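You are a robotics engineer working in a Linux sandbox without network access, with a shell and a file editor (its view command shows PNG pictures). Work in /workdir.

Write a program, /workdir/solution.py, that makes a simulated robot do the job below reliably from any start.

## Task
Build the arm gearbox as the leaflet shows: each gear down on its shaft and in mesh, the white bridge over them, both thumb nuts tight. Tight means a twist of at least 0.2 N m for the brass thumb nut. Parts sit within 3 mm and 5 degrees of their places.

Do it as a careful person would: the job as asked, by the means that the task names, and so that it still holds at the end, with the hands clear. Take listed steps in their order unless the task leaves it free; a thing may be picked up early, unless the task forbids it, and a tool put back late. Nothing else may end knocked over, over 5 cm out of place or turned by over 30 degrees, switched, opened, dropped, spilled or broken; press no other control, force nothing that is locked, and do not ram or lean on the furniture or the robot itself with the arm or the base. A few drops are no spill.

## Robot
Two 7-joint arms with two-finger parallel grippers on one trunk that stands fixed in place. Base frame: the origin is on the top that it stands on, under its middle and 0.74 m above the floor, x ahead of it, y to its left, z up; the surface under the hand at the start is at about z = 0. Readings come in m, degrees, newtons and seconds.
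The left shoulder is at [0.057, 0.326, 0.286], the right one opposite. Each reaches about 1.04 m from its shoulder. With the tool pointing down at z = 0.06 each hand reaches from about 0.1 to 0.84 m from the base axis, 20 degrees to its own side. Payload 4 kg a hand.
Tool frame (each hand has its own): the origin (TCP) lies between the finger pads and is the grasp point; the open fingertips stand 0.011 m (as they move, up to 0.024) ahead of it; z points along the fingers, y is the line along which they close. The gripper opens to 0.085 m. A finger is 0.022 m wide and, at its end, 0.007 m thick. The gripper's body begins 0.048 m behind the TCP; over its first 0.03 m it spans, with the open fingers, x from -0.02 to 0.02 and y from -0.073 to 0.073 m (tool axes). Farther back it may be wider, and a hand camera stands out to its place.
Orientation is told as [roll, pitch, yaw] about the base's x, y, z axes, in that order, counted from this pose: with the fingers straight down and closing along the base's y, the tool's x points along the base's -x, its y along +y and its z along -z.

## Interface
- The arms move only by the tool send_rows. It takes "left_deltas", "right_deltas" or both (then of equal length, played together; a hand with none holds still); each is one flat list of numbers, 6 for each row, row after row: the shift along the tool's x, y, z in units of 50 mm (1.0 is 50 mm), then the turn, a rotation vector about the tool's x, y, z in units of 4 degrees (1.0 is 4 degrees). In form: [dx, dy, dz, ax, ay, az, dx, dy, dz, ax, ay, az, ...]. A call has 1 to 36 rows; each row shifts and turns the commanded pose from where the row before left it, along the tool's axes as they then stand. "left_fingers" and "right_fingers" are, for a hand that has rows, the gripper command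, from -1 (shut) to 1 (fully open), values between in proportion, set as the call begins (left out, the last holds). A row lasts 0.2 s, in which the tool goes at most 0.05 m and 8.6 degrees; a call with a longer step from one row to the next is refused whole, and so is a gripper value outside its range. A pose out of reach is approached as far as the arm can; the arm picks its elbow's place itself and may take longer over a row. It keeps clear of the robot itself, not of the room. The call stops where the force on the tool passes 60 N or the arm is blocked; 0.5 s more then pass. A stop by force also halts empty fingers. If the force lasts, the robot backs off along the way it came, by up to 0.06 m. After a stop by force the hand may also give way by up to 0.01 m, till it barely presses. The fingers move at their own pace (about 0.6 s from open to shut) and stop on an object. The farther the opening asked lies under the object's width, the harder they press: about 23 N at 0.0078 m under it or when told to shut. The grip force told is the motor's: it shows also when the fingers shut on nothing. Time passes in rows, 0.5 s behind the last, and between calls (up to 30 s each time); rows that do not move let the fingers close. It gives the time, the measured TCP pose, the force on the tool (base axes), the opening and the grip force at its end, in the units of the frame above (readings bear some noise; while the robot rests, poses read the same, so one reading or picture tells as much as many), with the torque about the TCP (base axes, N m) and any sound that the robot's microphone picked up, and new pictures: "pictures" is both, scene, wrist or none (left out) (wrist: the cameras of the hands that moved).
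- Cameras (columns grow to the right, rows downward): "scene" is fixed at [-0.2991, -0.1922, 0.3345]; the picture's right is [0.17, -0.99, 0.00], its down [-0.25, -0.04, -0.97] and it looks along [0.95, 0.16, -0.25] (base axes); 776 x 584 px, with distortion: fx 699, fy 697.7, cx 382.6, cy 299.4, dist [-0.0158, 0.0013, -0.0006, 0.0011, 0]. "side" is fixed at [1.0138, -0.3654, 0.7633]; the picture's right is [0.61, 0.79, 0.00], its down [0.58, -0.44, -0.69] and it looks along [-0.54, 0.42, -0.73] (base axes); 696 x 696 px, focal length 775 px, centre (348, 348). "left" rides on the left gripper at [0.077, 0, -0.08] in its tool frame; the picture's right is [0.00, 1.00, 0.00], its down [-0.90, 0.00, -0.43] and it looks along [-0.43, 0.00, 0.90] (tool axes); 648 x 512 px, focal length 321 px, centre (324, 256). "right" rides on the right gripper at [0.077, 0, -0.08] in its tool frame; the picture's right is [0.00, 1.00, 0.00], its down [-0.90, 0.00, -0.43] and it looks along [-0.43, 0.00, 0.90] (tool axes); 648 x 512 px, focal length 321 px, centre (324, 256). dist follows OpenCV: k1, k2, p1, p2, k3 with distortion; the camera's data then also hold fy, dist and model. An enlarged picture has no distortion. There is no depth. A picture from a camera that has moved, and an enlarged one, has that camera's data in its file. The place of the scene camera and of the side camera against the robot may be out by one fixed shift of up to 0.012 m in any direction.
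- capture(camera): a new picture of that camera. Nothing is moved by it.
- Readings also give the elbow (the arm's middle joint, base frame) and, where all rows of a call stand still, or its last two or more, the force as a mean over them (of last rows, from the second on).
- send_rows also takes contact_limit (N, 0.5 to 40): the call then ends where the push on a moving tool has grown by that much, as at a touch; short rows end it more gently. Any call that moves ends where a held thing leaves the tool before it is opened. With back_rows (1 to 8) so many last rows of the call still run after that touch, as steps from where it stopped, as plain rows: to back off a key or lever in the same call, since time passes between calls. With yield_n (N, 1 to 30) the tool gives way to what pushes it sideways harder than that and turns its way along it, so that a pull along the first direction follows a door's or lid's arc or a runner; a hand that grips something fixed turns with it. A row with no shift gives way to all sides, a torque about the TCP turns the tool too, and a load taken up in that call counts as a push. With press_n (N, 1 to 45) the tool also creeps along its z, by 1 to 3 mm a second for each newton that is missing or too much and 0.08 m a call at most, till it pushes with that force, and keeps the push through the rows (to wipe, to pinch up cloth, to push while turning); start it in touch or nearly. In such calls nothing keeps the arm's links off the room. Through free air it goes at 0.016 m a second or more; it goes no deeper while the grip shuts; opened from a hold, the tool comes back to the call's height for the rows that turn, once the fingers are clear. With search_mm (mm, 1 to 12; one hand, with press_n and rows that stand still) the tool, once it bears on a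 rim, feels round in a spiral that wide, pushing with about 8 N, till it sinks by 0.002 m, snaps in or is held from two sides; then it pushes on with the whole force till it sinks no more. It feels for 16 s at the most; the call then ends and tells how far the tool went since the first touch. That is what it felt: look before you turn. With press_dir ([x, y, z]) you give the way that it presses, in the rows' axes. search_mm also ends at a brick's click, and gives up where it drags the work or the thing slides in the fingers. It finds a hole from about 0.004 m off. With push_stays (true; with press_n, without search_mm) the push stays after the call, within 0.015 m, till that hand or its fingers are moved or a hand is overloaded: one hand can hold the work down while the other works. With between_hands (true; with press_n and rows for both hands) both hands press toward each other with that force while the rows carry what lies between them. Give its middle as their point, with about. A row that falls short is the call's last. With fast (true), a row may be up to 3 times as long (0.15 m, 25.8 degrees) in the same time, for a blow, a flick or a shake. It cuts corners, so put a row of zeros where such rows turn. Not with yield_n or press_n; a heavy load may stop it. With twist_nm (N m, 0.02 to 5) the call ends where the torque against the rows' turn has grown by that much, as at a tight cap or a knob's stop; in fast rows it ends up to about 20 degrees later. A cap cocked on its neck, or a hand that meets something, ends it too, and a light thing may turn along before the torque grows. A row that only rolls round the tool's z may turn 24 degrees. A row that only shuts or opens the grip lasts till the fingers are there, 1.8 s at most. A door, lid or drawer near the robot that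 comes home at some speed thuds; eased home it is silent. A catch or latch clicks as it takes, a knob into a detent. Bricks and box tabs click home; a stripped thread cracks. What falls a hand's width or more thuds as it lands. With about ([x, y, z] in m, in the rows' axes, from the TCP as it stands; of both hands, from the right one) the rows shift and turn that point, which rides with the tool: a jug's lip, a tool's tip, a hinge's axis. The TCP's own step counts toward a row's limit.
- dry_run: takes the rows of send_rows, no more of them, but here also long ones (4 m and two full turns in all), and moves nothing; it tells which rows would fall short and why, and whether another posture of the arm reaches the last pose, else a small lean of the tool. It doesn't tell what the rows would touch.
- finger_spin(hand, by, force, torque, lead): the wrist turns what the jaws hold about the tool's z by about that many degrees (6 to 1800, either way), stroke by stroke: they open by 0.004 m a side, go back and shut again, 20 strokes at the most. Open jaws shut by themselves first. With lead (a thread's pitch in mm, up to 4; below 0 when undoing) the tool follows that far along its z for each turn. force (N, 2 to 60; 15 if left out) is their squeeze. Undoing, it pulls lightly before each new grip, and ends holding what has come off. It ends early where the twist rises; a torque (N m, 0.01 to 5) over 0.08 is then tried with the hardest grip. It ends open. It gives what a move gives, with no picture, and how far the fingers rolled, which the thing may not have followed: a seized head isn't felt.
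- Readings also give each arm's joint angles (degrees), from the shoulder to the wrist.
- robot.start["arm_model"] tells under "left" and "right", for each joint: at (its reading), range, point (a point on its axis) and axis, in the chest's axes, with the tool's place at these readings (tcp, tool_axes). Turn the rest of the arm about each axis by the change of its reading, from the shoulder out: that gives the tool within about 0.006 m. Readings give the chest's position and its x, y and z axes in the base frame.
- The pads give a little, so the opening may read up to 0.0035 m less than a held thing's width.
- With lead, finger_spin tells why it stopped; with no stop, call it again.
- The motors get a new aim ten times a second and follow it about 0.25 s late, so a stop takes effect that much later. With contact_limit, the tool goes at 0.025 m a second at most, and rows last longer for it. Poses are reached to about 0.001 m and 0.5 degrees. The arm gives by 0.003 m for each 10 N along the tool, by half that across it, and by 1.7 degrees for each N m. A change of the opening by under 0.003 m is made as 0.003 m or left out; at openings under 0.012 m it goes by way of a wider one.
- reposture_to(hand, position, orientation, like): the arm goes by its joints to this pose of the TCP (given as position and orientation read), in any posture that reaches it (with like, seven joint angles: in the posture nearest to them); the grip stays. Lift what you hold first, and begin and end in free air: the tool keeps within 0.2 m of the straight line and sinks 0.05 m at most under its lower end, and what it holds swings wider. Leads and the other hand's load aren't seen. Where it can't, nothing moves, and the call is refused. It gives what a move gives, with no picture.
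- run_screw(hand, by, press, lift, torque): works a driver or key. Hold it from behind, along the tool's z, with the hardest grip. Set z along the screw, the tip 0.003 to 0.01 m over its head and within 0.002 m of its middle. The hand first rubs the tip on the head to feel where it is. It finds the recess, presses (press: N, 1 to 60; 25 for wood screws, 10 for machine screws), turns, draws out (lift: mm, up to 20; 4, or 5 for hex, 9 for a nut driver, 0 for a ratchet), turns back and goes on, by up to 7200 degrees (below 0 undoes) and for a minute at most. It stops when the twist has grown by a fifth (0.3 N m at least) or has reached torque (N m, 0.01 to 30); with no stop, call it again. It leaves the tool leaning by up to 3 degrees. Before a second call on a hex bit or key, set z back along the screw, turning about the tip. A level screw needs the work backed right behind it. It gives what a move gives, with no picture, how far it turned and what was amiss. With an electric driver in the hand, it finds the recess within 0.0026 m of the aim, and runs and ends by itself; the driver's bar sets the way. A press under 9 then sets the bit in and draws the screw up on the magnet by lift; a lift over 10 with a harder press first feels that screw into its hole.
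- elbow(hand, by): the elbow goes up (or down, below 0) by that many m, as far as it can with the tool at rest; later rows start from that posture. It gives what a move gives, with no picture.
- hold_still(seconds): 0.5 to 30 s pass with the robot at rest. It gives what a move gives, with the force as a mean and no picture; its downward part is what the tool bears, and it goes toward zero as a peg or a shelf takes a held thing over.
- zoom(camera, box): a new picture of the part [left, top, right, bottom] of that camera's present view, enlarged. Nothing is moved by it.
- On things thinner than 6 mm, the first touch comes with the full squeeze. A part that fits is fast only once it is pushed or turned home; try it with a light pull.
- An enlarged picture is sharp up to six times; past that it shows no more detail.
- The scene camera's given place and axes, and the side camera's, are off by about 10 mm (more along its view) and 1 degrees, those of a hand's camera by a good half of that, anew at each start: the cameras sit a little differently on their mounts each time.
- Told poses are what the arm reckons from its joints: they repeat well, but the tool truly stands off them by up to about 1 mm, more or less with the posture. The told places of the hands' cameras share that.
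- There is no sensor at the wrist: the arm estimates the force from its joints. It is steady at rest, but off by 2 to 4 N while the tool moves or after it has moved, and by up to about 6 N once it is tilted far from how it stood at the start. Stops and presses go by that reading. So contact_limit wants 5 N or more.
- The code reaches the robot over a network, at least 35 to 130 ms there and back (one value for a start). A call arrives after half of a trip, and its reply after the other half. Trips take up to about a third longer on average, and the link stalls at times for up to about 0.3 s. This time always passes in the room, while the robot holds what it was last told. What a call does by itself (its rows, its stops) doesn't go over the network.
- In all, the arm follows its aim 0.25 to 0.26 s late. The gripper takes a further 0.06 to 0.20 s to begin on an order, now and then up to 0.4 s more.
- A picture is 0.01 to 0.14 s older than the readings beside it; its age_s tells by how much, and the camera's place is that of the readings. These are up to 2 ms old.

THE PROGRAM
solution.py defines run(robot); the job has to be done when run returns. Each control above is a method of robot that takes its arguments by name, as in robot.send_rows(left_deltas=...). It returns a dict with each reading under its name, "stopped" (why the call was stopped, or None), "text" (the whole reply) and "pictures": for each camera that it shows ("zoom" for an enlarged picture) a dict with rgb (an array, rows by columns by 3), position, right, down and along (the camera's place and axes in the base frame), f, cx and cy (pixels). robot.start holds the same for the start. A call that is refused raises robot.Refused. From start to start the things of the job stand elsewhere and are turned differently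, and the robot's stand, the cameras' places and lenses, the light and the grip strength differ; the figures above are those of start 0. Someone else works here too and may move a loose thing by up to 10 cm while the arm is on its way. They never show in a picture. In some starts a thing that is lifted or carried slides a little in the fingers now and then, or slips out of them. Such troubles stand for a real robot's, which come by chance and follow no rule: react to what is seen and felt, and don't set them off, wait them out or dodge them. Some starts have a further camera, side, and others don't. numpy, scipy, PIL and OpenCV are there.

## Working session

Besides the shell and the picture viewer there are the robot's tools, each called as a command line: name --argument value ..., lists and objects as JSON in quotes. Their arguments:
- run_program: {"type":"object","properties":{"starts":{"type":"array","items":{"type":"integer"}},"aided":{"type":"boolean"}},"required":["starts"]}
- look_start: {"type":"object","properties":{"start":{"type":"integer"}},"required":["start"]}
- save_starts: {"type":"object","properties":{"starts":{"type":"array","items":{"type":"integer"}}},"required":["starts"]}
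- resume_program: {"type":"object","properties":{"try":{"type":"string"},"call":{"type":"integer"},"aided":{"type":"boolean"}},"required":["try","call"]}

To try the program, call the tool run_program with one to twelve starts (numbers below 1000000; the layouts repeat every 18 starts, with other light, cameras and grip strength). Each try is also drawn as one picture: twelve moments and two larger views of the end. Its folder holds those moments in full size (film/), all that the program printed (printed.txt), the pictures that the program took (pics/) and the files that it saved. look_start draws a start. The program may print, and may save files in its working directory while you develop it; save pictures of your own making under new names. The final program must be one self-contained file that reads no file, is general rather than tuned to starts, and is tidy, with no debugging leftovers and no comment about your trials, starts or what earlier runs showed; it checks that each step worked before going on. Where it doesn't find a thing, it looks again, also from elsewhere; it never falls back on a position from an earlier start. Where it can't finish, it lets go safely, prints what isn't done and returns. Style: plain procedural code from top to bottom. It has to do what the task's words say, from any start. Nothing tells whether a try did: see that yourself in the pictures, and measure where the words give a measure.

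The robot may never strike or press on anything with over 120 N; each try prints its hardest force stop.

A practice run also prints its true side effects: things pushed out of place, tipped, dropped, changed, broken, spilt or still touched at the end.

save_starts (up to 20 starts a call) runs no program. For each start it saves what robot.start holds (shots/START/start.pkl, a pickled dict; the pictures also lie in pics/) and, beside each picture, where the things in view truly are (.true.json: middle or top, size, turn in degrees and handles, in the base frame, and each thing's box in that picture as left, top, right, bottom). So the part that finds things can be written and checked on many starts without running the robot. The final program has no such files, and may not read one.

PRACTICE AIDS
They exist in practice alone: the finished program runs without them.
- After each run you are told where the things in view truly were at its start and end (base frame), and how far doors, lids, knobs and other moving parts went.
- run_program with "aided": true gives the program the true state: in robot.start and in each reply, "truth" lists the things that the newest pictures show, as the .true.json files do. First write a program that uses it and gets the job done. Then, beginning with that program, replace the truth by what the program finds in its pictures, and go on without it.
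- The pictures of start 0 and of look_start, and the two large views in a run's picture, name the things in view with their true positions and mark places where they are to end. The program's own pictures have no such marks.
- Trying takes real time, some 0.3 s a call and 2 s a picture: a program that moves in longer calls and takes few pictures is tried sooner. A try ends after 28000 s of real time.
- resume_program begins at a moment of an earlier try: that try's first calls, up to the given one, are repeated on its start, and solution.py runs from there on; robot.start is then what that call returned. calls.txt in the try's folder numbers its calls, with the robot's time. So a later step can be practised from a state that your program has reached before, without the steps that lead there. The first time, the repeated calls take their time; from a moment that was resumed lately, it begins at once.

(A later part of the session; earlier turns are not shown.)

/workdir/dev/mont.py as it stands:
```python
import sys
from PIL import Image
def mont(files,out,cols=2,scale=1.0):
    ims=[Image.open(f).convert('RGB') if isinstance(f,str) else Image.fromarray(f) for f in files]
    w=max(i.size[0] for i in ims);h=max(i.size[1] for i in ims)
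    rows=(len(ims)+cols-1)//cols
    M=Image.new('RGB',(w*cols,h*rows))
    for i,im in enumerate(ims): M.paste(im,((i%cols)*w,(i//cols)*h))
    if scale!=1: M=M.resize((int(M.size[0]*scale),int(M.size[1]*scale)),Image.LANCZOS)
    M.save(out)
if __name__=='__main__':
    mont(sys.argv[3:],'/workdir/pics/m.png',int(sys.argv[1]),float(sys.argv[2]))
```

```bash
cd /workdir && cat src/c_fit.py src/d_find.py
```

```text
# ---------------------------------------------------------------- a part's pose in pictures

def size_of(part):
    """The part's middle in its own axes, and the radius of the ball around it."""
    rings = np.array(part.rings)
    middle = rings[:, 2].max() / 2 * Z
    return middle, np.hypot(np.hypot(*rings[:, :2].T) + rings[:, 3], rings[:, 2] - middle[2]).max()


def extent(rings, axes, normals):
    """How far each ring of a part so turned reaches along each normal, from the part's origin."""
    local, rings = normals @ axes, np.array(rings)
    return local @ rings[:, :3].T + np.hypot(local[..., :1], local[..., 1:2]) * rings[:, 3]


def outline_planes(view, part, pose, margin):
    """The outward normals of planes through the eye that touch the part's colour, sought near this pose."""
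    points = out_of(pose, np.concatenate([circle_edge(*ring, 16)[:, :3] for ring in part.rings]))
    grown = (points[:, None] + margin * circle_edge(0, 0, 0, 1, 12)[:, :3] @ view.eye[1].T).reshape(-1, 3)
    region = np.zeros(view.rgb.shape[:2], np.uint8)
    cv2.fillConvexPoly(region, cv2.convexHull(pixels_of(view, grown).clip(-9999, 9999).astype(np.int32)), 1)
    mask = opened(region & colour_mask(view, part.colour), 3)
    _, labels, stats, _ = cv2.connectedComponentsWithStats(mask)
    if len(stats) < 2:
        return np.zeros((0, 3))
    large = 1 + np.flatnonzero(stats[1:, 4] > 0.1 * stats[1:, 4].max())
    corners = cv2.convexHull(cv2.findNonZero(np.isin(labels, large).astype(np.uint8)))[:, 0]
    ways = circle_edge(0, 0, 0, 1, 40)
    touches = corners[(corners @ ways[:, :2].T).argmax(0)] + 0.5 * ways[:, :2]
    normals = unit(np.cross(rays_of(view, touches + ways[:, 3:5]), rays_of(view, touches)))
    return normals[in_picture(view, touches)]


def outline_misses(view, part, pose, normals):
    """By how much the part at this pose juts over each plane."""
    juts = extent(part.rings, pose[1], normals) + (normals @ (pose[0] - view.eye[0]))[:, None]
    if part is not NUT:
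        return juts.max(1)
    # The nut's knurled side mirrors the board: only its end face is sure to show as brass.
    face = 2 if into(pose, view.eye[0])[2] > 0 else 1
    return np.clip(0, juts[:, face], juts.max(1))


def open_to_view(view, part, pose, normals):
    """Those of the planes that touch the part where nothing screens it."""
    rings = np.array(part.rings)[extent(part.rings, pose[1], normals).argmax(1)]
    touches = out_of(pose, rings[:, :3] + rings[:, 3:] * unit(normals @ pose[1] * [1, 1, 0]))
    return normals[~hidden(view.eye[0], touches, view.screens, 0.001)]


def rim_matches(view, part, pose, reach):
    """Points on the rims that face the eye, in the part's axes, with the picture's edges; and how many were sought."""
    slant = unit(into(pose, view.eye[0]))[2]
    rims = [circle_edge(*rim, 24) for rim in part.rims if (slant if rim[2] > 0.008 else -slant) > 0.3]
    points, tangents = placed_edges(view, pose, np.concatenate(rims + [np.zeros((0, 6))]), 0.0005)
    sought = in_picture(view, pixels_of(view, points)).sum()
    points, pixels, normals = nearest_edges(view, points, tangents, max(2, reach / pixel_size(view, pose[0])))
    return into(pose, points), pixels, normals, sought


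def pixel_size(view, point):
    return into(view.eye, point)[2] / view.f


def fit_part(views, part, guess, doubt, stages):
    """The part's pose in one or two views, and a score up to 1. The doubt is how far the guess may be off:
    in m along the part's axes and in radians about them. Each stage tells how far to seek the outline and the rims."""
    def poses(change):
        return [shifted(nudged(guess, change), side * change[6] * skew) for side in (-1, 1)]

    def misses(change):
        outline = [outline_misses(view, part, pose, normals) for view, pose, normals in zip(views, poses(change), planes)]
        rims = [((pixels_of(view, out_of(pose, points)) - pixels) * normals).sum(1) * pixel_size(view, guess[0])
                for view, pose, (points, pixels, normals, _) in zip(views, poses(change), matches)]
        return np.r_[np.concatenate(outline + [[]]) / 0.0003, np.concatenate(rims + [[]]) / 0.00015, change / doubt]

    # The lines of sight of two views pass each other by a little, which is fitted too.
    skew = unit(np.cross(views[0].eye[0] - guess[0], views[-1].eye[0] - guess[0]))
    change, doubt = np.zeros(7), np.r_[doubt, 0.0003]
    # In a close view the white bridge does not stand out from the frame and the pads: its holes have to do.
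    outlined = part is not BRIDGE or len(views) > 1
    for margin, reach in (*stages, (0.003, 0.001), (0.002, 0.0005)):
        seen = list(zip(views, poses(change)))
        planes = [open_to_view(view, part, pose, outline_planes(view, part, pose, margin))
                  for view, pose in seen if outlined]
        matches = [rim_matches(view, part, pose, reach) for view, pose in seen if reach]
        change = least_squares(misses, change, loss="cauchy", f_scale=margin / 0.002, x_scale=doubt, max_nfev=15).x
    if outlined and sum(map(len, planes)) < 8:
        return guess, 0.0
    sought = sum(map(len, planes)) + sum(match[3] for match in matches)
    return nudged(guess, change), (np.abs(misses(change)[:-7]) < 2).sum() / (sought + 5)


def best_fit(views, part, guesses, doubt):
    """The best of the fits from each guess. Glare may hide some of the outline, so one fit keeps close to the guess."""
    fits = [fit_part(views, part, guess, doubt, stages) for guess in guesses
            for stages in ([(0.012, 0), (0.005, 0.002)], [(0.002, 0.0015)])]
    return max(fits, key=lambda fit: fit[1], default=(None, 0))


def likely_poses(views, part, near):
    """A few poses, differently tilted, in which a round part near this point would show as the views show it."""
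    middle, radius = size_of(part)
    planes = [outline_planes(view, part, (near - middle, np.eye(3)), 0.014) for view in views]
    normals = np.concatenate(planes)
    if len(normals) < 20:
        return []
    bounds = np.concatenate([n @ view.eye[0] for view, n in zip(views, planes)])
    greys = [view.rgb.max(2) for view in views]
    rated = []
    for axis in ALL_WAYS:
        axes = turn_by(swing(Z, axis))
        for rings in [part.rings] + [part.rings[2 if axis[2] > 0 else 1:][:1]] * (part is NUT):
            wanted = bounds - extent(rings, axes, normals).max(1)
            place = np.linalg.lstsq(normals, wanted, rcond=None)[0]
            cost = np.minimum(np.abs(normals @ place - wanted), 0.002).mean() / 0.001
            for view, grey in zip(views, greys):
                slant = unit(view.eye[0] - place) @ axis
                circles = [circle_edge(0, 0, 2 * middle[2] * (slant > 0), r, 10)[:, :3] for r in (0.002, 0.005)]
                bore, around = sample(grey, pixels_of(view, out_of((place, axes), circles))).mean(1)
                cost += min(1, 2 * abs(slant)) * (min(bore / max(around, 1), 1) - 0.8)
            rated.append((cost, (place, axes)))
    poses = []
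    for _, pose in sorted(rated, key=lambda pair: pair[0]):
        if len(poses) < 4 and all(angle_between(pose[1][:, 2], other[1][:, 2]) > 15 for other in poses):
            poses.append(pose)
    return poses


# ---------------------------------------------------------------- finding the parts

def leaflet_solid(job):
    return box(chain(job.board, (LEAFLET_FOOT * Y, turn(X, -LEAFLET_LEAN))), [-0.31, 0, 0], [0.31, 0.2, 0.305])


def frame_solids(job):
    return [box(job.frame, [-0.108, -0.044, 0], [0.108, 0.044, 0.014]),
            box(job.frame, [*-PLATE_HALF, 0], [*PLATE_HALF, PLATE_TOP]),
            *[cylinder(job.frame, x, 0.008, 0, STUD_TOP) for x in POSTS],
            *[cylinder(job.frame, x, 0.005, 0, tip) for x, _, tip in SHAFTS.values()]]


def robot_solids(job):
    """The robot's foot, its trunk and the bases of its arms."""
    return [box(ORIGIN, [-0.3, -0.05, 0], [0.085, 0.05, 0.09]), box(ORIGIN, [-0.3, -0.04, 0], [0.03, 0.04, 0.6]),
            *[cylinder((arm.shoulder, np.eye(3)), 0, 0.07, -0.3, 0.4) for arm in job.arms.values()]]


def seat_of(job, step):
    return chain(job.frame, step.seat)


def built_solids(job, margin=0.0, colour=None):
    return [part_solid(step.part, seat_of(job, step), margin) for step in job.built if colour in (None, step.part.colour)]


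def held_solids(job, tool):
    return [part_solid(job.part, chain(tool, job.held), 0.002)] if job.part else []


def ground(job):
    return [box(job.board, [-2, -2, -1], [2, 2, 0]), box(job.board, [*-BOARD_HALF, -1], [*BOARD_HALF, BOARD_TOP])]


def obstacles(job, hand):
    """What stands around the hand: the frame, the parts, the leaflet, the robot, the bridge's rests, the walls."""
    other = job.aim["left" if hand == "right" else "right"]
    return [*frame_solids(job), *built_solids(job, -0.002), *[part_solid(*entry, 0.002) for entry in job.loose],
            leaflet_solid(job), *robot_solids(job), box(other, [-0.07, -0.09, -0.4], [0.115, 0.09, 0.04]),
            *[box(job.board, [x - 0.006, 0.047, 0], [x + 0.006, 0.093, 0.02]) for x in RESTS],
            box(job.board, [WALLS[0], -2, 0], [2, 2, 2]), box(job.board, [-2, WALLS[1], 0], [2, 2, 2])]


def sightings(job, view):
    """The loose parts that a wide view shows, each with a rough pose. They are sought in a plan of the table."""
    cell = 0.001
    corner = np.array([-0.5, -0.34, BOARD_TOP + 0.01])
    grid = out_of(job.board, corner + cell * np.stack(np.meshgrid(np.arange(1050), np.arange(680), [0]), -1)[:, :, 0])
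    pixels = pixels_of(view, grid)
    plan, shown = SimpleNamespace(rgb=sample(view.rgb, pixels)), in_picture(view, pixels)
    found = []
    for parts in ([PINION], [BLUE], [GREEN], [YELLOW, NUT], [BRIDGE]):
        screens = [leaflet_solid(job), *view.screens, *built_solids(job, 0, parts[0].colour)]
        screens += frame_solids(job) + robot_solids(job) if parts[0] is BRIDGE else []
        mask = colour_mask(plan, parts[0].colour) & shown
        mask[mask] = ~hidden(view.eye[0], grid[mask], screens, 0.003)
        mask = cv2.morphologyEx(mask.astype(np.uint8), cv2.MORPH_CLOSE, np.ones((3, 3), np.uint8))
        outlines = cv2.findContours(mask, cv2.RETR_EXTERNAL, cv2.CHAIN_APPROX_SIMPLE)[0]
        filled = cv2.drawContours(np.zeros_like(mask), outlines, -1, 1, -1)
        if parts[0] is BRIDGE:
            for outline in cv2.findContours(opened(filled, 7), cv2.RETR_EXTERNAL, cv2.CHAIN_APPROX_SIMPLE)[0]:
                (x, y), sides, yaw = cv2.minAreaRect(outline)
                if 0.017 < cell * min(sides) < 0.045 and 0.12 < cell * max(sides) < 0.3:
                    yaw = wrap(2 * (yaw + 90 * (sides[1] > sides[0]))) / 2
                    found.append((BRIDGE, (grid[int(y), int(x)], job.board[1] @ turn(Z, yaw))))
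            continue
        for part in parts:
            radius = part.rings[1][3] / cell
            while True:
                _, depth, _, (x, y) = cv2.minMaxLoc(cv2.distanceTransform(filled, cv2.DIST_L2, 5))
                if depth < (0.68 if part is YELLOW else 0.42) * radius:
                    break
                cv2.circle(filled, (x, y), int(max(1.2 * radius, 1.4 * depth)), 0, -1)
                if depth < 1.8 * radius:
                    found.append((part, (grid[y, x] - size_of(part)[0], np.eye(3))))
    return found


def look_around(job, hand):
    """Takes a wide view, brings the list of loose parts up to date, and gives those that it shows."""
    view = look(job, hand)
    view.screens += held_solids(job, view.tool)
    found = sightings(job, view)
    screens = view.screens + frame_solids(job)

    def outdated(part, pose):
        points = ball(pose[0], 0.015)
        return (in_picture(view, pixels_of(view, points)).all() and not hidden(view.eye[0], points, screens).any()
                or any(part is other and np.linalg.norm(pose[0] - place[0]) < 1.6 * size_of(part)[1]
                       for other, place in found))

    job.loose = [(part, pose) for part, pose in job.loose if not outdated(part, pose)] + found
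    return found


def viewpoints(job, target, height, spread, aside):
    """The hand, and two poses of its tool some way apart, from which the target is seen most easily."""
    points, best = np.concatenate(hand_points(OPEN)), (np.inf, None, [])
    for hand in job.hands:
        solids, frame = obstacles(job, hand), frame_solids(job)
        outward = heading_of(target - job.arms[hand].shoulder)
        for heading, pitch, ahead, offset in product(range(-120, 121, 30), (0, -14, 14), (0.02, 0.07, 0.12),
                                                     (0, -spread, spread)):
            axes = camera_toward(outward + heading, pitch)
            over = target - axes[:, 2] * (height - target[2]) / -axes[2, 2]
            tools = [at_height((over - axes @ [ahead, offset + y, 0], axes), height) for y in (-spread, spread)]
            cost = (sum(strain(job, hand, tool) for tool in tools) + abs(pitch) / 40 + 5 * ahead + 3 * abs(offset)
                    + abs(heading - aside) / 100 + (hand != job.working) / 2 - 3 * SIDE[hand] * target[1])
            if cost < best[0]:
                cost += sum(hidden(out_of(tool, CAMERA_MOUNT[0]), ball(target, 0.025)[[0, 1, 3, 4]], frame).sum()
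                            for tool in tools)
            if cost < best[0] and all(room_at(tool, points, solids) > 0.025 for tool in tools):
                best = (cost, hand, sorted(tools, key=lambda tool: np.linalg.norm(tool[0] - job.aim[hand][0])))
    return best[1:]


def survey(job, places, aside=0):
    for x, y in places:
        hand, tools = viewpoints(job, out_of(job.board, [x, y, 0.03]), 0.3, 0, aside)
        if tools:
            travel(job, hand, tools[0])
            look_around(job, hand)


def nearest(entries, part, point):
    poses = [pose for other, pose in entries if other is part]
    return min(poses, key=lambda pose: np.linalg.norm(pose[0] - point), default=None)


def look_at(job, hand, part, pose, margin=0.014):
    return look(job, hand, lattice(part_solid(part, pose, margin), 1))


def laid_flat(pose):
    """The pose made level, and set on the table, the board or the bridge's rests, if it is nearly so."""
    if angle_between(pose[1][:, 2], Z) > 3:
        return pose
    drop = min((pose[0][2] - level for level in (0, BOARD_TOP, 2 * BOARD_TOP)), key=abs)
    return pose[0] - drop * (abs(drop) < 0.003) * Z, turn_by(swing(pose[1][:, 2], Z)) @ pose[1]


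def examine(job, part, rough, aside):
    """The pose of a part that was sighted at about this point, from two close views; or None."""
    hand, tools = viewpoints(job, rough + 0.01 * Z, TRAVEL_Z, 0.07, aside)
    views, sighted = [], []
    for tool in tools:
        travel(job, hand, tool)
        seen = nearest(look_around(job, hand), part, rough)
        if seen is None or np.linalg.norm(seen[0] - rough) > (0.12 if views else 0.06):
            if not views:
                break
            seen = sighted[0]
        sighted.append(seen)
        views.append(look_at(job, hand, part, seen))
    if not views:
        return None
    # The lines of sight cross at the part, also where it lies higher than the board.
    across = [np.eye(3) - np.outer(ray, ray) for view, seen in zip(views, sighted)
              for ray in [unit(out_of(seen, size_of(part)[0]) - view.eye[0])]]
    middle = np.linalg.solve(sum(across), sum(a @ view.eye[0] for a, view in zip(across, views)))
    guesses = [*sighted, (middle, seen[1])] if part is BRIDGE else likely_poses(views, part, middle)
    pose, score = best_fit(views, part, guesses, [0.01, 0.01, 0.01, 0.3, 0.3, 0.3])
    if score < 0.6:
        return None
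    print(f"{part.name} at {pose[0].round(4)}, tilted {angle_between(pose[1][:, 2], Z):.0f} ({score:.2f})")
    job.loose = [(other, place) for other, place in job.loose if other.colour != part.colour or min(
        np.linalg.norm(place[0] - seen[0]) for seen in (*sighted, pose)) > size_of(part)[1] + 0.003]
    return laid_flat(pose)


def find(job, part, near):
    """The pose of the part. It is sought where it was last seen, then all over the table from several sides."""
    tried = []
    for aside in (0, 0, 60, -60, 120, -120, 30, -30):
        places = [pose[0] for other, pose in job.loose if other is part]
        if all(any(np.linalg.norm(place - other) < 0.03 for other in tried) for place in places):
            survey(job, [(x, y) for x in (0.25, 0, -0.25) for y in ((0.1, -0.14) if aside else (0,))], aside)
            places = [pose[0] for other, pose in job.loose if other is part]
        if places:
            tried.append(min(places, key=lambda place: np.linalg.norm(place - near) + sum(
                np.linalg.norm(place - other) < 0.03 for other in tried)))
            pose = examine(job, part, tried[-1], aside)
            if pose:
                return pose
    raise Trouble(f"the {part.name} is not to be seen")
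```

```bash
cd /workdir && cat src/e_grasp.py src/f_build.py
```

```text
# ---------------------------------------------------------------- picking up and setting down

def lean_limit(part):
    """How much a part may lean in the fingers and still be fitted."""
    return 35 if part is BRIDGE else 15


def backed(tool, distance):
    return shifted(tool, -distance * tool[1][:, 2])


def approach(tool):
    """The poses on the way to a grasp: one at the height of travel and one just short of it."""
    high = backed(tool, 0.1)
    return at_height(high, max(high[0][2], TRAVEL_Z)), backed(tool, 0.04)


def ways_to_hold(job, part, pose):
    """Every way to take the part, the easiest first, as (cost, hand, the tool with its tips at the hold, hold)."""
    options = []
    axes = pose[1] if part is BRIDGE else turn(Z, heading_of(pose[1][:, 2] + 1e-6 * job.board[1][:, 0])) @ turn(
        Y, angle_between(pose[1][:, 2], Z))
    spins, offsets = ((0, 180), (0, -0.034, 0.034, -0.07, 0.07)) if part is BRIDGE else (range(0, 360, 15), (0,))
    pitches = [0, 180] + [s * pitch for pitch in (6, 12, 18, 24, *range(30, 171, 10)) for s in (-1, 1)]
    for hand, hold, spin, offset, pitch in product(job.hands, part.holds, spins, offsets, pitches):
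        tool_axes = axes @ camera_toward(spin, pitch)
        by_hub = len(part.holds) > 1 and hold is part.holds[0]
        if tool_axes[2, 2] > -0.45 or abs(tool_axes[2, 1]) > 0.45 or (by_hub or part is BRIDGE) and abs(pitch) > 30:
            continue
        tool = backed((out_of(pose, [offset, 0, hold[0]]), tool_axes), fingertip(hold[1]))
        cost = (max(strain(job, hand, tool), strain(job, hand, approach(tool)[0])) + abs(pitch) / 40
                + angle_between(tool_axes[:, 2], -Z) / 100 + 15 * abs(offset) + (hand != job.working) / 2)
        if hold is not part.holds[0] or abs(pitch) > lean_limit(part):
            cost += 3 + abs(pitch - np.clip(pitch, *SET_DOWN_PITCH)) / 20
        if cost < np.inf:
            options.append((cost, hand, tool, hold))
    return sorted(options, key=lambda option: option[0])


def plan_grasp(job, part, pose):
    """The best way to take the part that touches nothing else: the hand, the tool's pose, the width, the opening."""
    solids = {hand: obstacles(job, hand) for hand in job.hands}
    best = (np.inf,)
    for cost, hand, tool, hold in ways_to_hold(job, part, pose):
        if cost > best[0]:
            break
        floor = ground(job)
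        if len(part.holds) > 1 and hold is part.holds[0]:
            floor.append(cylinder(pose, 0, 0.03, 0, 0.008))
        for depth, spare in product((0.0055, 0.0045, 0.003, 0.0015, 0), (0.02, 0.01)):
            deep = backed(tool, -depth)
            fingers, body = hand_points(hold[1] + spare)
            fingers = np.r_[fingers, hand_points(hold[1])[0]]
            total = cost + 200 * (0.0055 - depth) + 30 * (0.02 - spare)
            if total > best[0] or room_at(deep, fingers, floor) < 0.0009 or room_at(deep, body, floor) < 0.008:
                continue
            room = min(min(room_at(t, fingers, solids[hand]), room_at(t, body, solids[hand]) - 0.005)
                       for t in (deep, *approach(deep)))
            total += 200 * max(0, 0.01 - room)
            if room > 0.001 and total < best[0]:
                best = (total, hand, deep, hold[1], hold[1] + spare)
    if best[0] == np.inf:
        raise Trouble(f"no hand can take the {part.name} where it lies")
    return best[1:]


def holding(job, hand):
    return job.now[hand + "_grip_force"] > 8 and gap_of(job, hand) > 0.0075


def pick_up(job, part, pose):
    """Takes the part from where it lies. From here on job.held tells how it sits in the fingers."""
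    hand, tool, width, opening = plan_grasp(job, part, pose)
    high, close = approach(tool)
    travel(job, hand, high)
    move(job, hand, close, opening)
    if part is not BRIDGE:
        pose = (pose[0], pose[1] @ turn(Z, angle_about(pose[1][:, 1], tool[1][:, 1], pose[1][:, 2])))
    held = chain(inverse(tool), pose)
    doubt = [0.004, 0.004, 0.0001, 0.001, 0.001, 0.03 if part is BRIDGE else 0.0001]
    now, score = best_fit([look_at(job, hand, part, pose)], part, [pose], doubt)
    print(f"{part.name} before the fingers: off by {(1000 * (now[0] - pose[0])).round(1)} mm ({score:.2f})")
    if score < 0.55 or np.linalg.norm(now[0] - pose[0]) > 0.006:
        raise Trouble(f"the {part.name} has moved")
    tool = chain(now, inverse(held))
    if feel(job, hand, tool) and into(tool, job.aim[hand][0])[2] < -0.003:
        raise Trouble(f"the fingers met something on the way to the {part.name}")
    set_fingers(job, hand, 0)
    if not holding(job, hand) or abs(gap_of(job, hand) - width) > 0.005:
        set_fingers(job, hand, opening)
        raise Trouble(f"the fingers missed the {part.name}")
    job.part, job.held = part, held
    raised = shifted(job.aim[hand], 0.025 * Z)
    move(job, hand, raised, step=0.013)
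    move(job, hand, approach(raised)[0])


def sits_well(job, hand):
    """Looks how the part sits in the fingers now, for it may have slid, and tells whether it can be fitted so."""
    part = job.part
    view = look_at(job, hand, part, chain(measured(job, hand), job.held), 0.01)
    if not holding(job, hand):
        raise Trouble(f"the {part.name} has slipped out")
    slides = product((0, -0.004, 0.004), [0], (0, 0.004)) if part is BRIDGE else [(0, 0, 0)]
    doubt = [0.004, 0.0002, 0.004, 0.003, 0.1, 0.01 if part is BRIDGE else 0.0001]
    pose, score = best_fit([view], part, [chain(view.tool, shifted(job.held, slide)) for slide in slides], doubt)
    held = chain(inverse(view.tool), pose)
    print(f"{job.part.name} in the fingers: slid {(1000 * (held[0] - job.held[0])).round(1)} mm,",
          f"turned {Rotation.from_matrix(held[1] @ job.held[1].T).as_rotvec(degrees=True).round(1)} ({score:.2f})")
    if score < 0.5:
        return False
    job.held = held
    return angle_between(held[1][:, 2], -Z) < lean_limit(part) and abs(gap_of(job, hand) - part.holds[0][1]) < 0.004


def plan_set_down(job, hand):
    """The tool's pose that stands the held part on a free place of the board, as nearly upright as can be."""
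    part, held = job.part, job.held
    solids, floor = obstacles(job, hand), ground(job)
    fingers, body = hand_points(gap_of(job, hand) + 0.012)
    shape = lattice(part_solid(part, held), 0.012)
    places = out_of(job.board, [[x, y, BOARD_TOP] for x in np.arange(-0.3, 0.31, 0.03) for y in np.arange(-0.1, 0.11, 0.025)])
    room = np.min([distance_to(solid, places + 0.01 * Z) for solid in solids], 0)
    costs = 40 * np.maximum(0, 0.075 - room) + np.linalg.norm(places - job.aim[hand][0], axis=1)
    costs += [min(strain(job, other, (place + 0.03 * Z, camera_toward(heading_of(place - job.arms[other].shoulder))))
                  for other in job.hands) for place in places]
    upright = angle_about(-held[1][:, 2], Z, Y)
    best = (np.inf, None)
    for i in np.argsort(costs)[:25]:
        for heading, pitch in product(range(0, 360, 30), np.clip(upright, *SET_DOWN_PITCH) * np.linspace(1, 0, 7)):
            axes = camera_toward(heading, pitch)
            pose = chain((np.zeros(3), axes), held)
            lowest = pose[0][2] - extent(part.rings, pose[1], -Z).max()
            tool = at_height((places[i] - out_of(pose, size_of(part)[0]), axes), places[i][2] - lowest)
            tool = shifted(tool, max(0, -room_at(tool, fingers, floor)) * Z)
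            cost = (costs[i] + abs(pitch - upright) / 12
                    + max(strain(job, hand, tool), strain(job, hand, approach(tool)[0])))
            if cost < best[0] and room_at(tool, body, floor) > 0.008 and all(
                    room_at(t, np.r_[fingers, body, shape], solids) > 0.01 for t in (tool, *approach(tool))):
                best = (cost, tool)
    if best[1] is None:
        raise Trouble(f"there is no free place for the {part.name}")
    return best[1]


def let_go(job, hand):
    set_fingers(job, hand, gap_of(job, hand) + 0.012)
    job.part = None
    move(job, hand, backed(job.aim[hand], 0.04), step=0.014)


def set_down(job, hand):
    """Puts the held part on a place that a look from above has shown to be free."""
    tool = plan_set_down(job, hand)
    for _ in range(3):
        place = tool[0]
        travel(job, hand, approach(tool)[0])
        look_around(job, hand)
        tool = plan_set_down(job, hand)
        if np.linalg.norm(tool[0] - place) < 0.07:
            break
    travel(job, hand, approach(tool)[0])
    move(job, hand, shifted(tool, 0.04 * Z))
    feel(job, hand, shifted(tool, -0.002 * Z), step=0.003)
    job.loose.append((job.part, chain(job.aim[hand], job.held)))
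    let_go(job, hand)


# ---------------------------------------------------------------- building

def tool_for(job, hand, step, height):
    """The tool's pose that holds the part upright at this height over its seat. The fingers stand across
    the frame, or for a nut so that the wrist has a long way to turn."""
    spins = range(0, 360, 15) if step.part is NUT else (0, 180)
    tools = [chain(chain(seat_of(job, step), (height * Z, turn(Z, spin))), inverse(job.held)) for spin in spins]
    twist = -75 * SIDE[hand] if step.part is NUT else posture(job, hand, job.aim[hand])[6]
    return min(tools, key=lambda tool: strain(job, hand, tool) + abs(posture(job, hand, tool)[6] - twist) / 60)


def held_over_seat(job, hand, step):
    """Where the held part is against its seat, in the frame's axes."""
    if not holding(job, hand):
        raise Trouble(f"the {step.part.name} has slipped out")
    return into(seat_of(job, step), out_of(measured(job, hand), job.held[0]))


def track_frame(job, hand, over, first_aside, added=()):
    """Looks from above this pose, or from beside it, where the frame is now: it stands loose on the board."""
    for aside, height, reach in ((first_aside, TRAVEL_Z, 0.006), (-0.055, TRAVEL_Z, 0.024), (0.07, 0.28, 0.105)):
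        travel(job, hand, at_height(shifted(over, aside * job.frame[1][:, 1]), height))
        view = look(job, hand, out_of(job.frame, AROUND_FRAME) if reach < 0.03 else None)
        view.screens += held_solids(job, view.tool)
        _, frame, share = fit_frame([view], [*job.built, *added], on_table(job.frame), reach, job.mount[hand])
        print(f"frame moved {(1000 * into(job.frame, frame[0])).round(1)} mm, z {1000 * frame[0][2]:.1f},",
              f"{Rotation.from_matrix(on_table(job.frame)[1].T @ frame[1]).as_rotvec(degrees=True).round(1)} ({share:.2f})")
        if share > 0.45:
            job.frame = frame
            return
    raise Trouble("the frame is not to be seen")


def fetch(job, step):
    """Ends with the part sitting well in a hand. One that lay askew or has slid is stood up and taken anew."""
    for _ in range(5):
        if job.part is None:
            pick_up(job, step.part, find(job, step.part, seat_of(job, step)[0]))
        if sits_well(job, job.working):
            return
        set_down(job, job.working)
    raise Trouble(f"the {step.part.name} does not stand up")


def slip_on(job, hand, step):
    """Brings the held part over its shaft or studs and lowers it, feeling for the hole if it lands on the tip."""
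    name, tip = step.part.name, step.tip
    on = tip - (0.0012 if step.part is NUT else 0.003)
    track_frame(job, hand, tool_for(job, hand, step, tip), 0.045 if step.part is BRIDGE else 0)
    travel(job, hand, tool_for(job, hand, step, tip + 0.025))
    if not sits_well(job, hand):
        raise Trouble(f"the {name} has slid in the fingers")
    move(job, hand, tool_for(job, hand, step, tip + 0.008), step=0.008)
    feel(job, hand, tool_for(job, hand, step, -0.002), step=0.002)
    print(f"{name} lowered: {(1000 * held_over_seat(job, hand, step)).round(1)} mm")
    if held_over_seat(job, hand, step)[2] > on:
        press(job, hand, [job.aim[hand]] * 2, 7, search_mm=3)
        print(f"{name} searched: {(1000 * held_over_seat(job, hand, step)).round(1)} mm")
    if held_over_seat(job, hand, step)[2] > on:
        raise Trouble(f"the {name} did not go on")


def twirl(job, hand, angles):
    """Turns the held part about its own axis through these angles, under a light push."""
    pose = chain(job.aim[hand], job.held)
    press(job, hand, [chain((pose[0], turn(Z, angle) @ pose[1]), inverse(job.held)) for angle in angles], 6)


def push_home(job, hand, step):
    """Turns a gear to and fro until its teeth drop between its neighbour's. The bridge is only wiggled."""
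    for degrees in (0, 0.4, 0.8) if step.part is BRIDGE else (9, 16, 24):
        if held_over_seat(job, hand, step)[2] > 0.0012:
            twirl(job, hand, degrees * np.sin(np.linspace(0, 2 * np.pi, 21)))
            print(f"{step.part.name} turned: {(1000 * held_over_seat(job, hand, step)).round(1)} mm")


def inspect(job, hand, step):
    """How high the part stands over its seat, or None if it is not to be seen there."""
    part, seat = step.part, seat_of(job, step)
    view = look_at(job, hand, part, shifted(seat, 0.004 * Z))
    heights = np.arange(0, 0.018, 0.004) if part is BRIDGE else (0, 0.007)
    doubt = [0.0003, 0.0003, 0.005, 0.003, 0.03 if part is BRIDGE else 0.003, 0.003]
    pose, score = best_fit([view], part, [shifted(seat, height * Z) for height in heights], doubt)
    print(f"{step.part.name} inspected: {(1000 * into(seat, pose[0])).round(1)} mm ({score:.2f})")
    points = np.array(part.rings)[:, :3]
    off = into(seat, out_of(pose, points)) - points
    return off[:, 2].max() if score > 0.5 and np.abs(off[:, :2]).max() < 0.003 else None


def look_over(job, hand, step):
    """Brings the empty hand over the seat, ready to take the part there squarely, and inspects it."""
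    height, width = step.part.holds[0]
    job.held = (fingertip(width) + height - 0.0055) * Z, DOWN
    track_frame(job, hand, tool_for(job, hand, step, 0), 0, [step])
    travel(job, hand, tool_for(job, hand, step, step.tip + 0.03))
    return inspect(job, hand, step)


def take_in_place(job, hand, step, height):
    width = step.part.holds[0][1]
    move(job, hand, tool_for(job, hand, step, height + 0.02), width + 0.014, step=0.01)
    feel(job, hand, tool_for(job, hand, step, height))
    set_fingers(job, hand, 0)
    if not holding(job, hand) or abs(gap_of(job, hand) - width) > 0.004:
        raise Trouble(f"the fingers missed the {step.part.name}")


def screw_down(job, hand, step):
    job.now = job.robot.finger_spin(hand=hand, by=900, force=15, torque=0.35, lead=1.0)
    job.aim[hand] = measured(job, hand)
    return bool(job.now["stopped"])


def recover(job):
    """After a mishap: frees the fingers unless they still hold the part, lifts the hand and looks around."""
    hand = job.working
    settle(job)
    job.aim[hand] = measured(job, hand)
    if job.part is None or not holding(job, hand):
        job.part = None
        if job.now[hand + "_grip_force"] > 3:
            set_fingers(job, hand, max(0.03, gap_of(job, hand) + 0.012))
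    rise(job, hand)
    if job.part is None:
        set_fingers(job, hand, OPEN)
        look_around(job, hand)


def build(job, step):
    """Fits one part, and goes on until it is seen on its seat."""
    part, tight = step.part, step.part is not NUT
    for attempt in range(14):
        try:
            height = look_over(job, job.working, step) if attempt and job.part is None else None
            if height is not None and height < 0.0025 and tight:
                job.built.append(step)
                return
            if height is None:
                fetch(job, step)
                slip_on(job, job.working, step)
            else:
                take_in_place(job, job.working, step, height)
            if part is not NUT:
                push_home(job, job.working, step)
            elif height is None:
                twirl(job, job.working, np.arange(0, -151, -7.5))
                print(f"{step.part.name} turned: {(1000 * held_over_seat(job, job.working, step)).round(1)} mm")
            else:
                tight = screw_down(job, job.working, step)
            let_go(job, job.working)
        except (Trouble, job.robot.Refused) as trouble:
            print("TROUBLE", trouble)
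            recover(job)
    raise Trouble(f"the {part.name} could not be fitted")


def steps():
    gears = [(part, *SHAFTS[part.name]) for part in (PINION, BLUE, YELLOW, GREEN)]
    rest = [(BRIDGE, 0, POST_TOP, STUD_TOP)] + [(NUT, x, POST_TOP + 0.009, STUD_TOP) for x in POSTS]
    return [SimpleNamespace(part=part, seat=shifted(ORIGIN, [x, 0, height]), tip=tip - height)
            for part, x, height, tip in gears + rest]


def work(job):
    get_ready(job)
    for hand in job.hands:
        calibrate(job, hand)
    survey(job, [(0.22, 0), (0, 0.09), (-0.22, 0)])
    for step in steps():
        build(job, step)
    park(job, job.working)


def run(robot):
    work(new_job(robot))
```

```bash
cd /workdir && cat dev/tail_log.py dev/run_full.py dev/ed.py dev/tr.py dev/t_track.py dev/t_refit.py dev/fits.py; ls dev runs
```

```text
# ======== development only
import pickle as _pickle, time as _time
_LOG = []
class _Spy:
    def __init__(self, robot):
        self._r = robot; self.start = robot.start; self.Refused = robot.Refused; self.now = robot.start; self.n = 0
    def __getattr__(self, name):
        f = getattr(self._r, name)
        def call(**kw):
            r = f(**kw); self.n += 1
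            if 'clock' in r: self.now = r
            if name in ('capture', 'zoom'):
                pic = dict(list(r['pictures'].values())[0])
                pic['rgb'] = cv2.imencode('.jpg', pic['rgb'], [cv2.IMWRITE_JPEG_QUALITY, 97, cv2.IMWRITE_JPEG_SAMPLING_FACTOR, cv2.IMWRITE_JPEG_SAMPLING_FACTOR_444])[1]
                _LOG.append(dict(n=self.n, tag=_TAG[0], cam=kw['camera'], pic=pic, truth=r.get('truth'), now={k: v for k, v in self.now.items() if k not in ('pictures', 'text', 'arm_model', 'truth')}))
            elif name != 'hold_still':
                h = kw.get('hand') or ('left' if 'left_deltas' in kw else 'right')
                extra = [l[:200] for l in r['text'].split('\n') if not l.startswith(('clock', 'left', 'right', 'chest'))]
                opts = {k: v for k, v in kw.items() if not k.endswith('deltas') and k not in ('hand', 'like', 'position', 'orientation')}
                _TRACE.append(f"#{self.n} p{len(_LOG)} t={r['clock']} {name} {h} {opts} at {r[h + '_position']} {r[h + '_orientation']} F{r[h + '_force']} T{r[h + '_wrist_torque']} gap {r[h + '_finger_gap']} {r[h + '_grip_force']} q{np.round(r[h + '_joint angles']).astype(int).tolist()} {extra or ''}")
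            return r
        return call
_TAG = ['']; _TRACE = []
_print = print
def print(*a):
    if 'TROUBLE' in str(a[0]): _print(*a)
    _TRACE.append(f'>> p{len(_LOG)} ' + ' '.join(str(x) for x in a))
def _save(job=None):
    state = job and {k: v for k, v in vars(job).items() if k not in ('robot', 'now', 'lens')}
    _pickle.dump(dict(log=_LOG, job=state), open('log.pkl', 'wb'))
    open('trace.txt', 'w').write('\n'.join(_TRACE) + '\n')
_run, _new_job, _JOB = run, new_job, [None]
def new_job(robot):
    _JOB[0] = _new_job(robot); return _JOB[0]
def _tagged(name):
    f = globals()[name]
    def g(*a, **k):
        old = _TAG[0]; _TAG[0] = name
        try: return f(*a, **k)
        finally: _TAG[0] = old
    globals()[name] = g
for _n in ('calibrate', 'look_around', 'examine', 'pick_up', 'sits_well', 'inspect', 'track_frame'): _tagged(_n)
_best_fit = best_fit
def best_fit(views, part, guesses, doubt):
    r = _best_fit(views, part, guesses, doubt)
    if guesses: _LOG[-1].setdefault('fits', []).append(dict(part=part.name, guess=guesses[0], guesses=guesses, doubt=doubt, pose=r[0], score=r[1], views=len(views)))
    return r
_look = look
def look(job, hand, points=None):
    v = _look(job, hand, points)
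    _LOG[-1]['state'] = dict(frame=job.frame, built=len(job.built), part=job.part and job.part.name, held=job.held, loose=[(p.name, q) for p, q in job.loose])
    return v
def run(robot):
    try: _run(_Spy(robot))
    except Exception as e:
        import traceback; _TRACE.append(traceback.format_exc()); _print('CRASH', repr(e), [f.name for f in traceback.extract_tb(e.__traceback__)][2:])
    finally: _save(_JOB[0])
def sub(path, pairs):
    path='/workdir/'+path
    s=open(path).read()
    for a,b in pairs:
        assert s.count(a)==1,(path,a,s.count(a))
        s=s.replace(a,b)
    open(path,'w').write(s)
def put(path, name, text):
    """replace the top-level function name by text"""
    import re
    path='/workdir/'+path
    s=open(path).read()
    m=re.search(r'^def '+name+r'\(.*?(?=\n\n\n|\Z)',s,re.S|re.M);assert m,name
    s=s[:m.start()]+text.strip('\n')+s[m.end():] if text else s[:m.start()]+s[m.end()+3:]
    open(path,'w').write(s if s.endswith('\n') else s+'\n')
import sys,re
# compact trace viewer: tr.py run from to
L=open(f'/workdir/runs/{sys.argv[1]}/trace.txt').read().split('\n')
a,b=int(sys.argv[2]),int(sys.argv[3]);n=0
for l in L:
    m=re.match(r'#(\d+)',l)
    if m:n=int(m.group(1))
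    if a<=n<=b:
        l=l.replace('send_rows','rows').replace('reposture_to','REP').replace(', ',',').replace("'",'').replace(' {} ',' ')
        if len(sys.argv)<5: l=re.sub(r' q\[[^\]]*\]','',l)
        print(l[:420])
import sys
from logs import *
NAME={p.name:p for p in KIND.values()}
def setup(job,l,extra=None):
    st=l['state'];job.part=NAME.get(st['part']);job.held=st['held'];job.frame=st['frame']
    n=st['built']+(job.part is None);v=view(job,l);v.screens+=held_solids(job,v.tool)
    return v,steps()[:n]
if __name__=='__main__':
  ims=[]
  for spec in sys.argv[1:]:
    run,i=spec.split(':');job,log=load(run);l=log[int(i)];v,built=setup(job,l)
    _,f,s=fit_frame([v],built,on_table(job.frame),.006,job.mount[l['cam']])
    print(spec,(1000*f[0]).round(1),Rotation.from_matrix(on_table(job.board)[1].T@f[1]).as_rotvec(degrees=True).round(1),round(s,2))
    im=v.rgb.clip(0,255).astype(np.uint8).copy();dots(im,v,placed_edges(v,f,frame_edges(into(f,v.eye[0]),built),.002)[0],(255,0,0),1.2);ims.append(im)
  mont(ims,'/workdir/pics/m.png',2)
import sys
from logs import *
NAME={p.name:p for p in KIND.values()}
for run in sum([runs(p) for p in sys.argv[1:]],[]):
    job,log=load(run);out=[]
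    for i,l in enumerate(log):
        if 'fits' not in l or l['fits'][0]['views']>1: continue
        f=max(l['fits'],key=lambda f:f['score'])
        if f['score']>.85 or len(out)>13: continue
        g=l['fits'][0]['guess'];gs=f.get('guesses') or [x['guess'] for x in l['fits']]
        pose,s=best_fit([view(job,l)],NAME[f['part']],gs,f['doubt'])
        out.append(f"{i} {l['tag'][:4]} {f['part'][:5]} {f['score']:.2f}>{s:.2f} {(1000*into(g,pose[0])).round(1).tolist()} {angle_between(g[1][:,2],pose[1][:,2]):.0f}")
    print(run,'; '.join(out))
import sys
from logs import *
# fits.py out crop(0/1) run:index ...
def show(spec,crop):
    run,i=spec.split(':');job,log=load(run);l=log[int(i)];v=view(job,l)
    if 'fits' not in l: return v.rgb.clip(0,255).astype(np.uint8)
    f=max(l['fits'],key=lambda f:f['score']);part={p.name:p for p in KIND.values()}[f['part']]
    print(spec,l['tag'],f['part'],round(f['score'],2))
    return draw(v,part,f['guess'] if 'g' in crop else f['pose'],'1' in crop)
ims=[show(s,sys.argv[1]) for s in sys.argv[2:]]
n=2 if '0' in sys.argv[1] else 4
ims+=[np.zeros_like(ims[0])]*(-len(ims)%n if len(ims)>n else 0)
ims=[cv2.resize(i,ims[0].shape[1::-1]) for i in ims]
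cv2.imwrite('/workdir/pics/f.png',np.vstack([np.hstack(ims[i:i+n]) for i in range(0,len(ims),n)])[...,::-1])
dev:
cal0.py
ed.py
fits.py
geo0.py
lib0.py
lib1.py
lib2.py
logs.py
mont.py
run_collect.py
run_full.py
run_stow.py
run_x.py
sol.py
src_v1
t_board.py
t_col.py
t_dims.py
t_dims2.py
t_fit.py
t_plan.py
t_refit.py
t_sight.py
t_stow.py
t_swivel.py
t_track.py
tail_log.py
tr.py
truth.py

runs:
002_start11
003_start12
004_start12
005_start0
005_start2
006_start10
007_start2
010_start0
010_start118
010_start41
010_start46
010_start6
010_start64
011_start0
011_start14
011_start16
011_start17
011_start19
011_start30
011_start39
011_start41
011_start47
011_start60
011_start8
011_start9
012_start2
013_start0
013_start1
013_start12
013_start2
014_start0
015_start0
016_start0
017_start1
017_start12
017_start2
017_start5
018_start1
018_start12
018_start2
018_start3
019_start1
020_start0
021_start0
022_start0
```

```bash
cd /workdir && cat dev/run_x.py; cat dev/logs.py; cat runs/022_start0/printed.txt | head -60; cat runs/021_start0/printed.txt | head -40; grep -h "search_mm" runs/*/trace.txt | sed 's/.*q\[[^]]*\]//' | cut -c1-260 | sort | uniq -c | sort -rn | head -20
```

```text
def run(robot):
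    job = new_job(_Spy(robot))
    try:
        get_ready(job)
        h='right'
        for p,hd in (([0.3,-0.25,0.18],0),([0.3,-0.1,0.18],0),([0.3,-0.1,0.18],0),([0.3,-0.1,0.18],60),([0.3,-0.1,0.18],170),([0.45,-0.1,0.18],170),([0.45,-0.08,0.18],170),([0.45,0.1,0.18],40),([0.3,-0.3,0.18],-60)):
            pose=(np.array(p),camera_toward(hd))
            take_posture(job,h,pose,posture(job,h,pose))
        follow(job,h,[job.aim[h]]*2)
        for p,hd in (([0.3,-0.15,0.18],0),([0.3,0.0,0.18],90),([0.3,-0.15,0.18],0),([0.3,-0.3,0.18],-60)):
            move(job,h,(np.array(p),camera_toward(hd)))
            job.now=job.robot.elbow(hand=h,by=0.2)
    finally:
        _save(job)
import pickle,glob
from sol import *
from mont import mont
def load(run):
    d=pickle.load(open(f'/workdir/runs/{run}/log.pkl','rb'))
    job=SimpleNamespace(**d['job']);out=[]
    for l in d['log']:
        out.append(l)
    if not getattr(job,'gains',None):
        job.gains={}
        for h in job.frame: job.gains[h]=white_balance([view(job,l) for l in out if l['tag']=='calib' and l['cam']==h],job.frame[h])
    return job,out
def raw(l): return cv2.imdecode(l['pic']['rgb'],1)
def view(job,l):
    job.now=l['now'];h=l['cam'];tool=measured(job,h)
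    v=view_of(dict(l['pic'],rgb=raw(l)),chain(tool,job.mount.get(h,CAMERA_MOUNT)),job.gains.get(h,1))
    v.tool,v.screens=tool,finger_boxes(tool,gap_of(job,h));v.tag=l['tag'];v.truth=l['truth'];v.hand=h
    return v
def runs(prefix): return sorted(d.split('/')[-1] for d in glob.glob(f'/workdir/runs/{prefix}*'))
def dots(im,v,P,c=(255,0,0),r=1):
    for u in pixels_of(v,P).reshape(-1,2):
        if abs(u).max()<3000: cv2.circle(im,(int(u[0]*8),int(u[1]*8)),int(8*r),c,-1,cv2.LINE_AA,3)

KIND={'motor pinion':PINION,'blue double gear':BLUE,'yellow double gear':YELLOW,'output gear':GREEN,'shaft bridge':BRIDGE,'brass thumb nut':NUT}
def draw(v,part,pose,crop=True,size=320):
    im=v.rgb.clip(0,255).astype(np.uint8).copy();m=colour_mask(v,part.colour).astype(np.uint8)
    im[(m-cv2.erode(m,np.ones((3,3),np.uint8)))>0]=(255,0,255)
    dots(im,v,out_of(pose,np.concatenate([circle_edge(*r,30)[:,:3] for r in part.rings])),(0,255,255),1.2)
    dots(im,v,out_of(pose,np.concatenate([circle_edge(*r,20)[:,:3] for r in part.rims if r[2]>.008])),(255,0,0),1.2)
    if not crop: return im
    mid,rad=size_of(part);c=pixels_of(v,out_of(pose,mid));s=1.25*rad/abs(pixel_size(v,pose[0]));k=size/2/s
    return cv2.warpAffine(im,np.array([[k,0,size/2-k*c[0]],[0,k,size/2-k*c[1]]]),(size,size),flags=cv2.INTER_AREA)
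-10 -48 g268 F2 T-7 d-2,-3,-4,-3; -18 -56 g268 F1 T-6 d2,0,-1,0; -26 -64 g268 F1 T9 d-1,-3,-3,0; -34 -72 g268 F1 T-1 d2,0,0,-1; -42 -79 g268 F1 T28 d19,10,11,10; -50 -86 g268 F2 T10 d4,1,1,1; -58 -94 g268 F1 T17 d7,0,0,0; -66 -102 g268 F2 T17 d7,3,1,1; -74 -108 g268 F1 T17 d15,4,3,2; -83 -108 g268 F0 T18 d11,-8,-9,-5; -90 -108 g265 F3 T-1 d4,2,-21,-8; -98 -108 g265 F3 T4 d20,16,15,12; -106 -108 g268 F4 T27 d10,5,4,2; -114 -108 g268 F3 T5 d7,5,4,3; -122 -109 g260 F4 T12 d30,29,15,8; -130 -112 g265 F2 T8 d-8,-14,-14,-17; -138 -117 g265 F4 T21 d-6,-8,-11,-14; -146 -123 g268 F4 T21 d7,3,2,1; -154 -124 g268 F4 T13 d8,4,3,3; -162 -124 g265 F4 T-16 d3,4,4,-4; -170 -124 g260 F6 T17 d16,15,11,7; -178 -124 g268 F4 T16 d10,7,6,3; 174 -124 g268 F6 T22 d11,9,7,3; 165 -124 g265 F5 T-4 d7,5,5,3; 158 -127 g260 F5 T18 d13,3,3,2; 150 -133 g265 F2 T3 d9,3,2,1; 142 -141 g265 F4 T26 d18,14,2,-5; 134 -141 g268 F1 T29 d5,-1,-1,-1; 126 -142 g268 F2 T4 d7,4,2,3; 118 -141 g265 F2 T-18 d2,2,1,1; 110 -143 g265 F3 T12 d3,2,2,0; 102 -146 g268 F2 T2 d8,-12,-3,-6; 94 -146 g268 F5 T11 d12,8,6,7; 85 -146 g268 F4 T-5 d11,7,3,0
400 15 0.35 [0.6217, -0.0285, 0.136] ['fingers rolled: 400.0', 'strokes: 4'] (-50.0, [0.622, -0.029])
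  stroke 60 20 {} False [0.6219, -0.0284, 0.1358] (-95.0, [0.622, -0.03])
  stroke 60 20 {} False [0.6221, -0.0282, 0.1359] (-123.0, [0.621, -0.032])
  stroke 60 20 {} False [0.6214, -0.0289, 0.1358] (-133.0, [0.621, -0.032])
  stroke 120 15 {} False [0.6205, -0.031, 0.1357] (-133.0, [0.621, -0.032])
  stroke 120 15 {} False [0.6202, -0.0307, 0.136] (-134.0, [0.621, -0.032])
  stroke 120 15 {} False [0.6216, -0.0284, 0.1354] (-135.0, [0.621, -0.033])
  stroke 120 6 {} False [0.6232, -0.0326, 0.1355] (-135.0, [0.622, -0.033])
  stroke 120 6 {} False [0.6211, -0.0317, 0.1357] (-135.0, [0.622, -0.032])
  stroke 120 6 {} False [0.6216, -0.0283, 0.136] (-135.0, [0.622, -0.032])
  stroke 60 20 {} False [0.6227, -0.0315, 0.139] (-135.0, [0.622, -0.032])
  stroke 60 20 {} False [0.6215, -0.028, 0.139] (-135.0, [0.622, -0.032])
  stroke 120 6 {} False [0.6232, -0.0321, 0.1391] (-135.0, [0.622, -0.032])
  stroke 120 6 {} False [0.6218, -0.0289, 0.1387] (-135.0, [0.622, -0.032])
  stroke 120 15 {'press_n': 5} False [0.6202, -0.0287, 0.1358] (-137.0, [0.622, -0.032])
  stroke 120 15 {'press_n': 5} False [0.6213, -0.0326, 0.1356] (-153.0, [0.622, -0.033])
200 60 0.35 [0.6228, -0.0346, 0.1385] ['fingers rolled: 117.0', 'strokes: 3', 'stopped: it turns too hard, or the strokes slip, at about 0.23 N m'] (-155.0, [0.616, -0.038])
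200 60 0.35 [0.6193, -0.0375, 0.1389] ['fingers rolled: 200.0', 'strokes: 2'] (-152.0, [0.619, -0.037])
      1  ['the right tool went since the first touch: [0.0004, -0.0008, -0.0002]', 'stopped in row 2 (right hand): it sank and bears again, or is held from two sides; the commanded pose is now the measured one']
      1  ['the right tool went since the first touch: [0.0001, -0.0007, 0.0001]', 'stopped in row 2 (right hand): it sank and bears again, or is held from two sides; the commanded pose is now the measured one']
      1  ['the right tool went since the first touch: [0.0, -0.0008, 0.0]', 'stopped in row 2 (right hand): it sank and bears again, or is held from two sides; the commanded pose is now the measured one']
      1  ['the right tool went since the first touch: [-0.0034, 0.0036, -0.0026]', 'stopped in row 2 (right hand): it sank and bears again, or is held from two sides; the commanded pose is now the measured one']
      1  ['the right tool went since the first touch: [-0.0028, -0.0005, -0.0023]', 'stopped in row 2 (right hand): it sank and bears again, or is held from two sides; the commanded pose is now the measured one']
      1  ['the right tool went since the first touch: [-0.0007, -0.0007, 0.0001]', 'stopped in row 2 (right hand): it sank and bears again, or is held from two sides; the commanded pose is now the measured one']
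      1  ['the right tool went since the first touch: [-0.0005, -0.0013, -0.0206]', 'stopped in row 2 (right hand): it sank and bears again, or is held from two sides; the commanded pose is now the measured one']
      1  ['the right tool went since the first touch: [-0.0005, -0.0007, 0.0001]', 'stopped in row 2 (right hand): it sank and bears again, or is held from two sides; the commanded pose is now the measured one']
      1  ['the right tool went since the first touch: [-0.0005, -0.0003, -0.0202]', 'stopped in row 2 (right hand): it sank and bears again, or is held from two sides; the commanded pose is now the measured one']
      1  ['the right tool went since the first touch: [-0.0003, -0.0008, -0.0001]', 'stopped in row 2 (right hand): it sank and bears again, or is held from two sides; the commanded pose is now the measured one']
      1  ['the right tool went since the first touch: [-0.0003, -0.0005, 0.0001]', 'stopped in row 2 (right hand): it sank and bears again, or is held from two sides; the commanded pose is now the measured one']
      1  ['the right tool went since the first touch: [-0.0002, -0.0005, -0.02]', 'stopped in row 2 (right hand): it sank and bears again, or is held from two sides; the commanded pose is now the measured one']
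      1  ['the right tool went since the first touch: [-0.0002, -0.0004, -0.0203]', 'stopped in row 2 (right hand): it sank and bears again, or is held from two sides; the commanded pose is now the measured one']
      1  ['the right tool went since the first touch: [-0.0001, -0.0004, -0.0199]', 'stopped in row 2 (right hand): it sank and bears again, or is held from two sides; the commanded pose is now the measured one']
      1  ['the right tool went since the first touch: [-0.0001, -0.0003, -0.02]', 'stopped in row 2 (right hand): it sank and bears again, or is held from two sides; the commanded pose is now the measured one']
      1  ['the left tool went since the first touch: [0.0002, -0.002, -0.0185]', 'stopped in row 2 (left hand): it sank and bears again, or is held from two sides; the commanded pose is now the measured one']
      1  ['the left tool went since the first touch: [0.0, -0.0008, -0.0015]', 'stopped in row 2 (left hand): it sank and bears again, or is held from two sides; the commanded pose is now the measured one']
      1  ['the left tool went since the first touch: [-0.0021, 0.0041, -0.0272]', 'stopped in row 2 (left hand): it sank and bears again, or is held from two sides; the commanded pose is now the measured one']
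      1  ['the left tool went since the first touch: [-0.0007, -0.0021, -0.0353]', 'stopped in row 2 (left hand): it sank and bears again, or is held from two sides; the commanded pose is now the measured one']
      1  ['the left tool went since the first touch: [-0.0006, 0.0022, -0.0013]']
```

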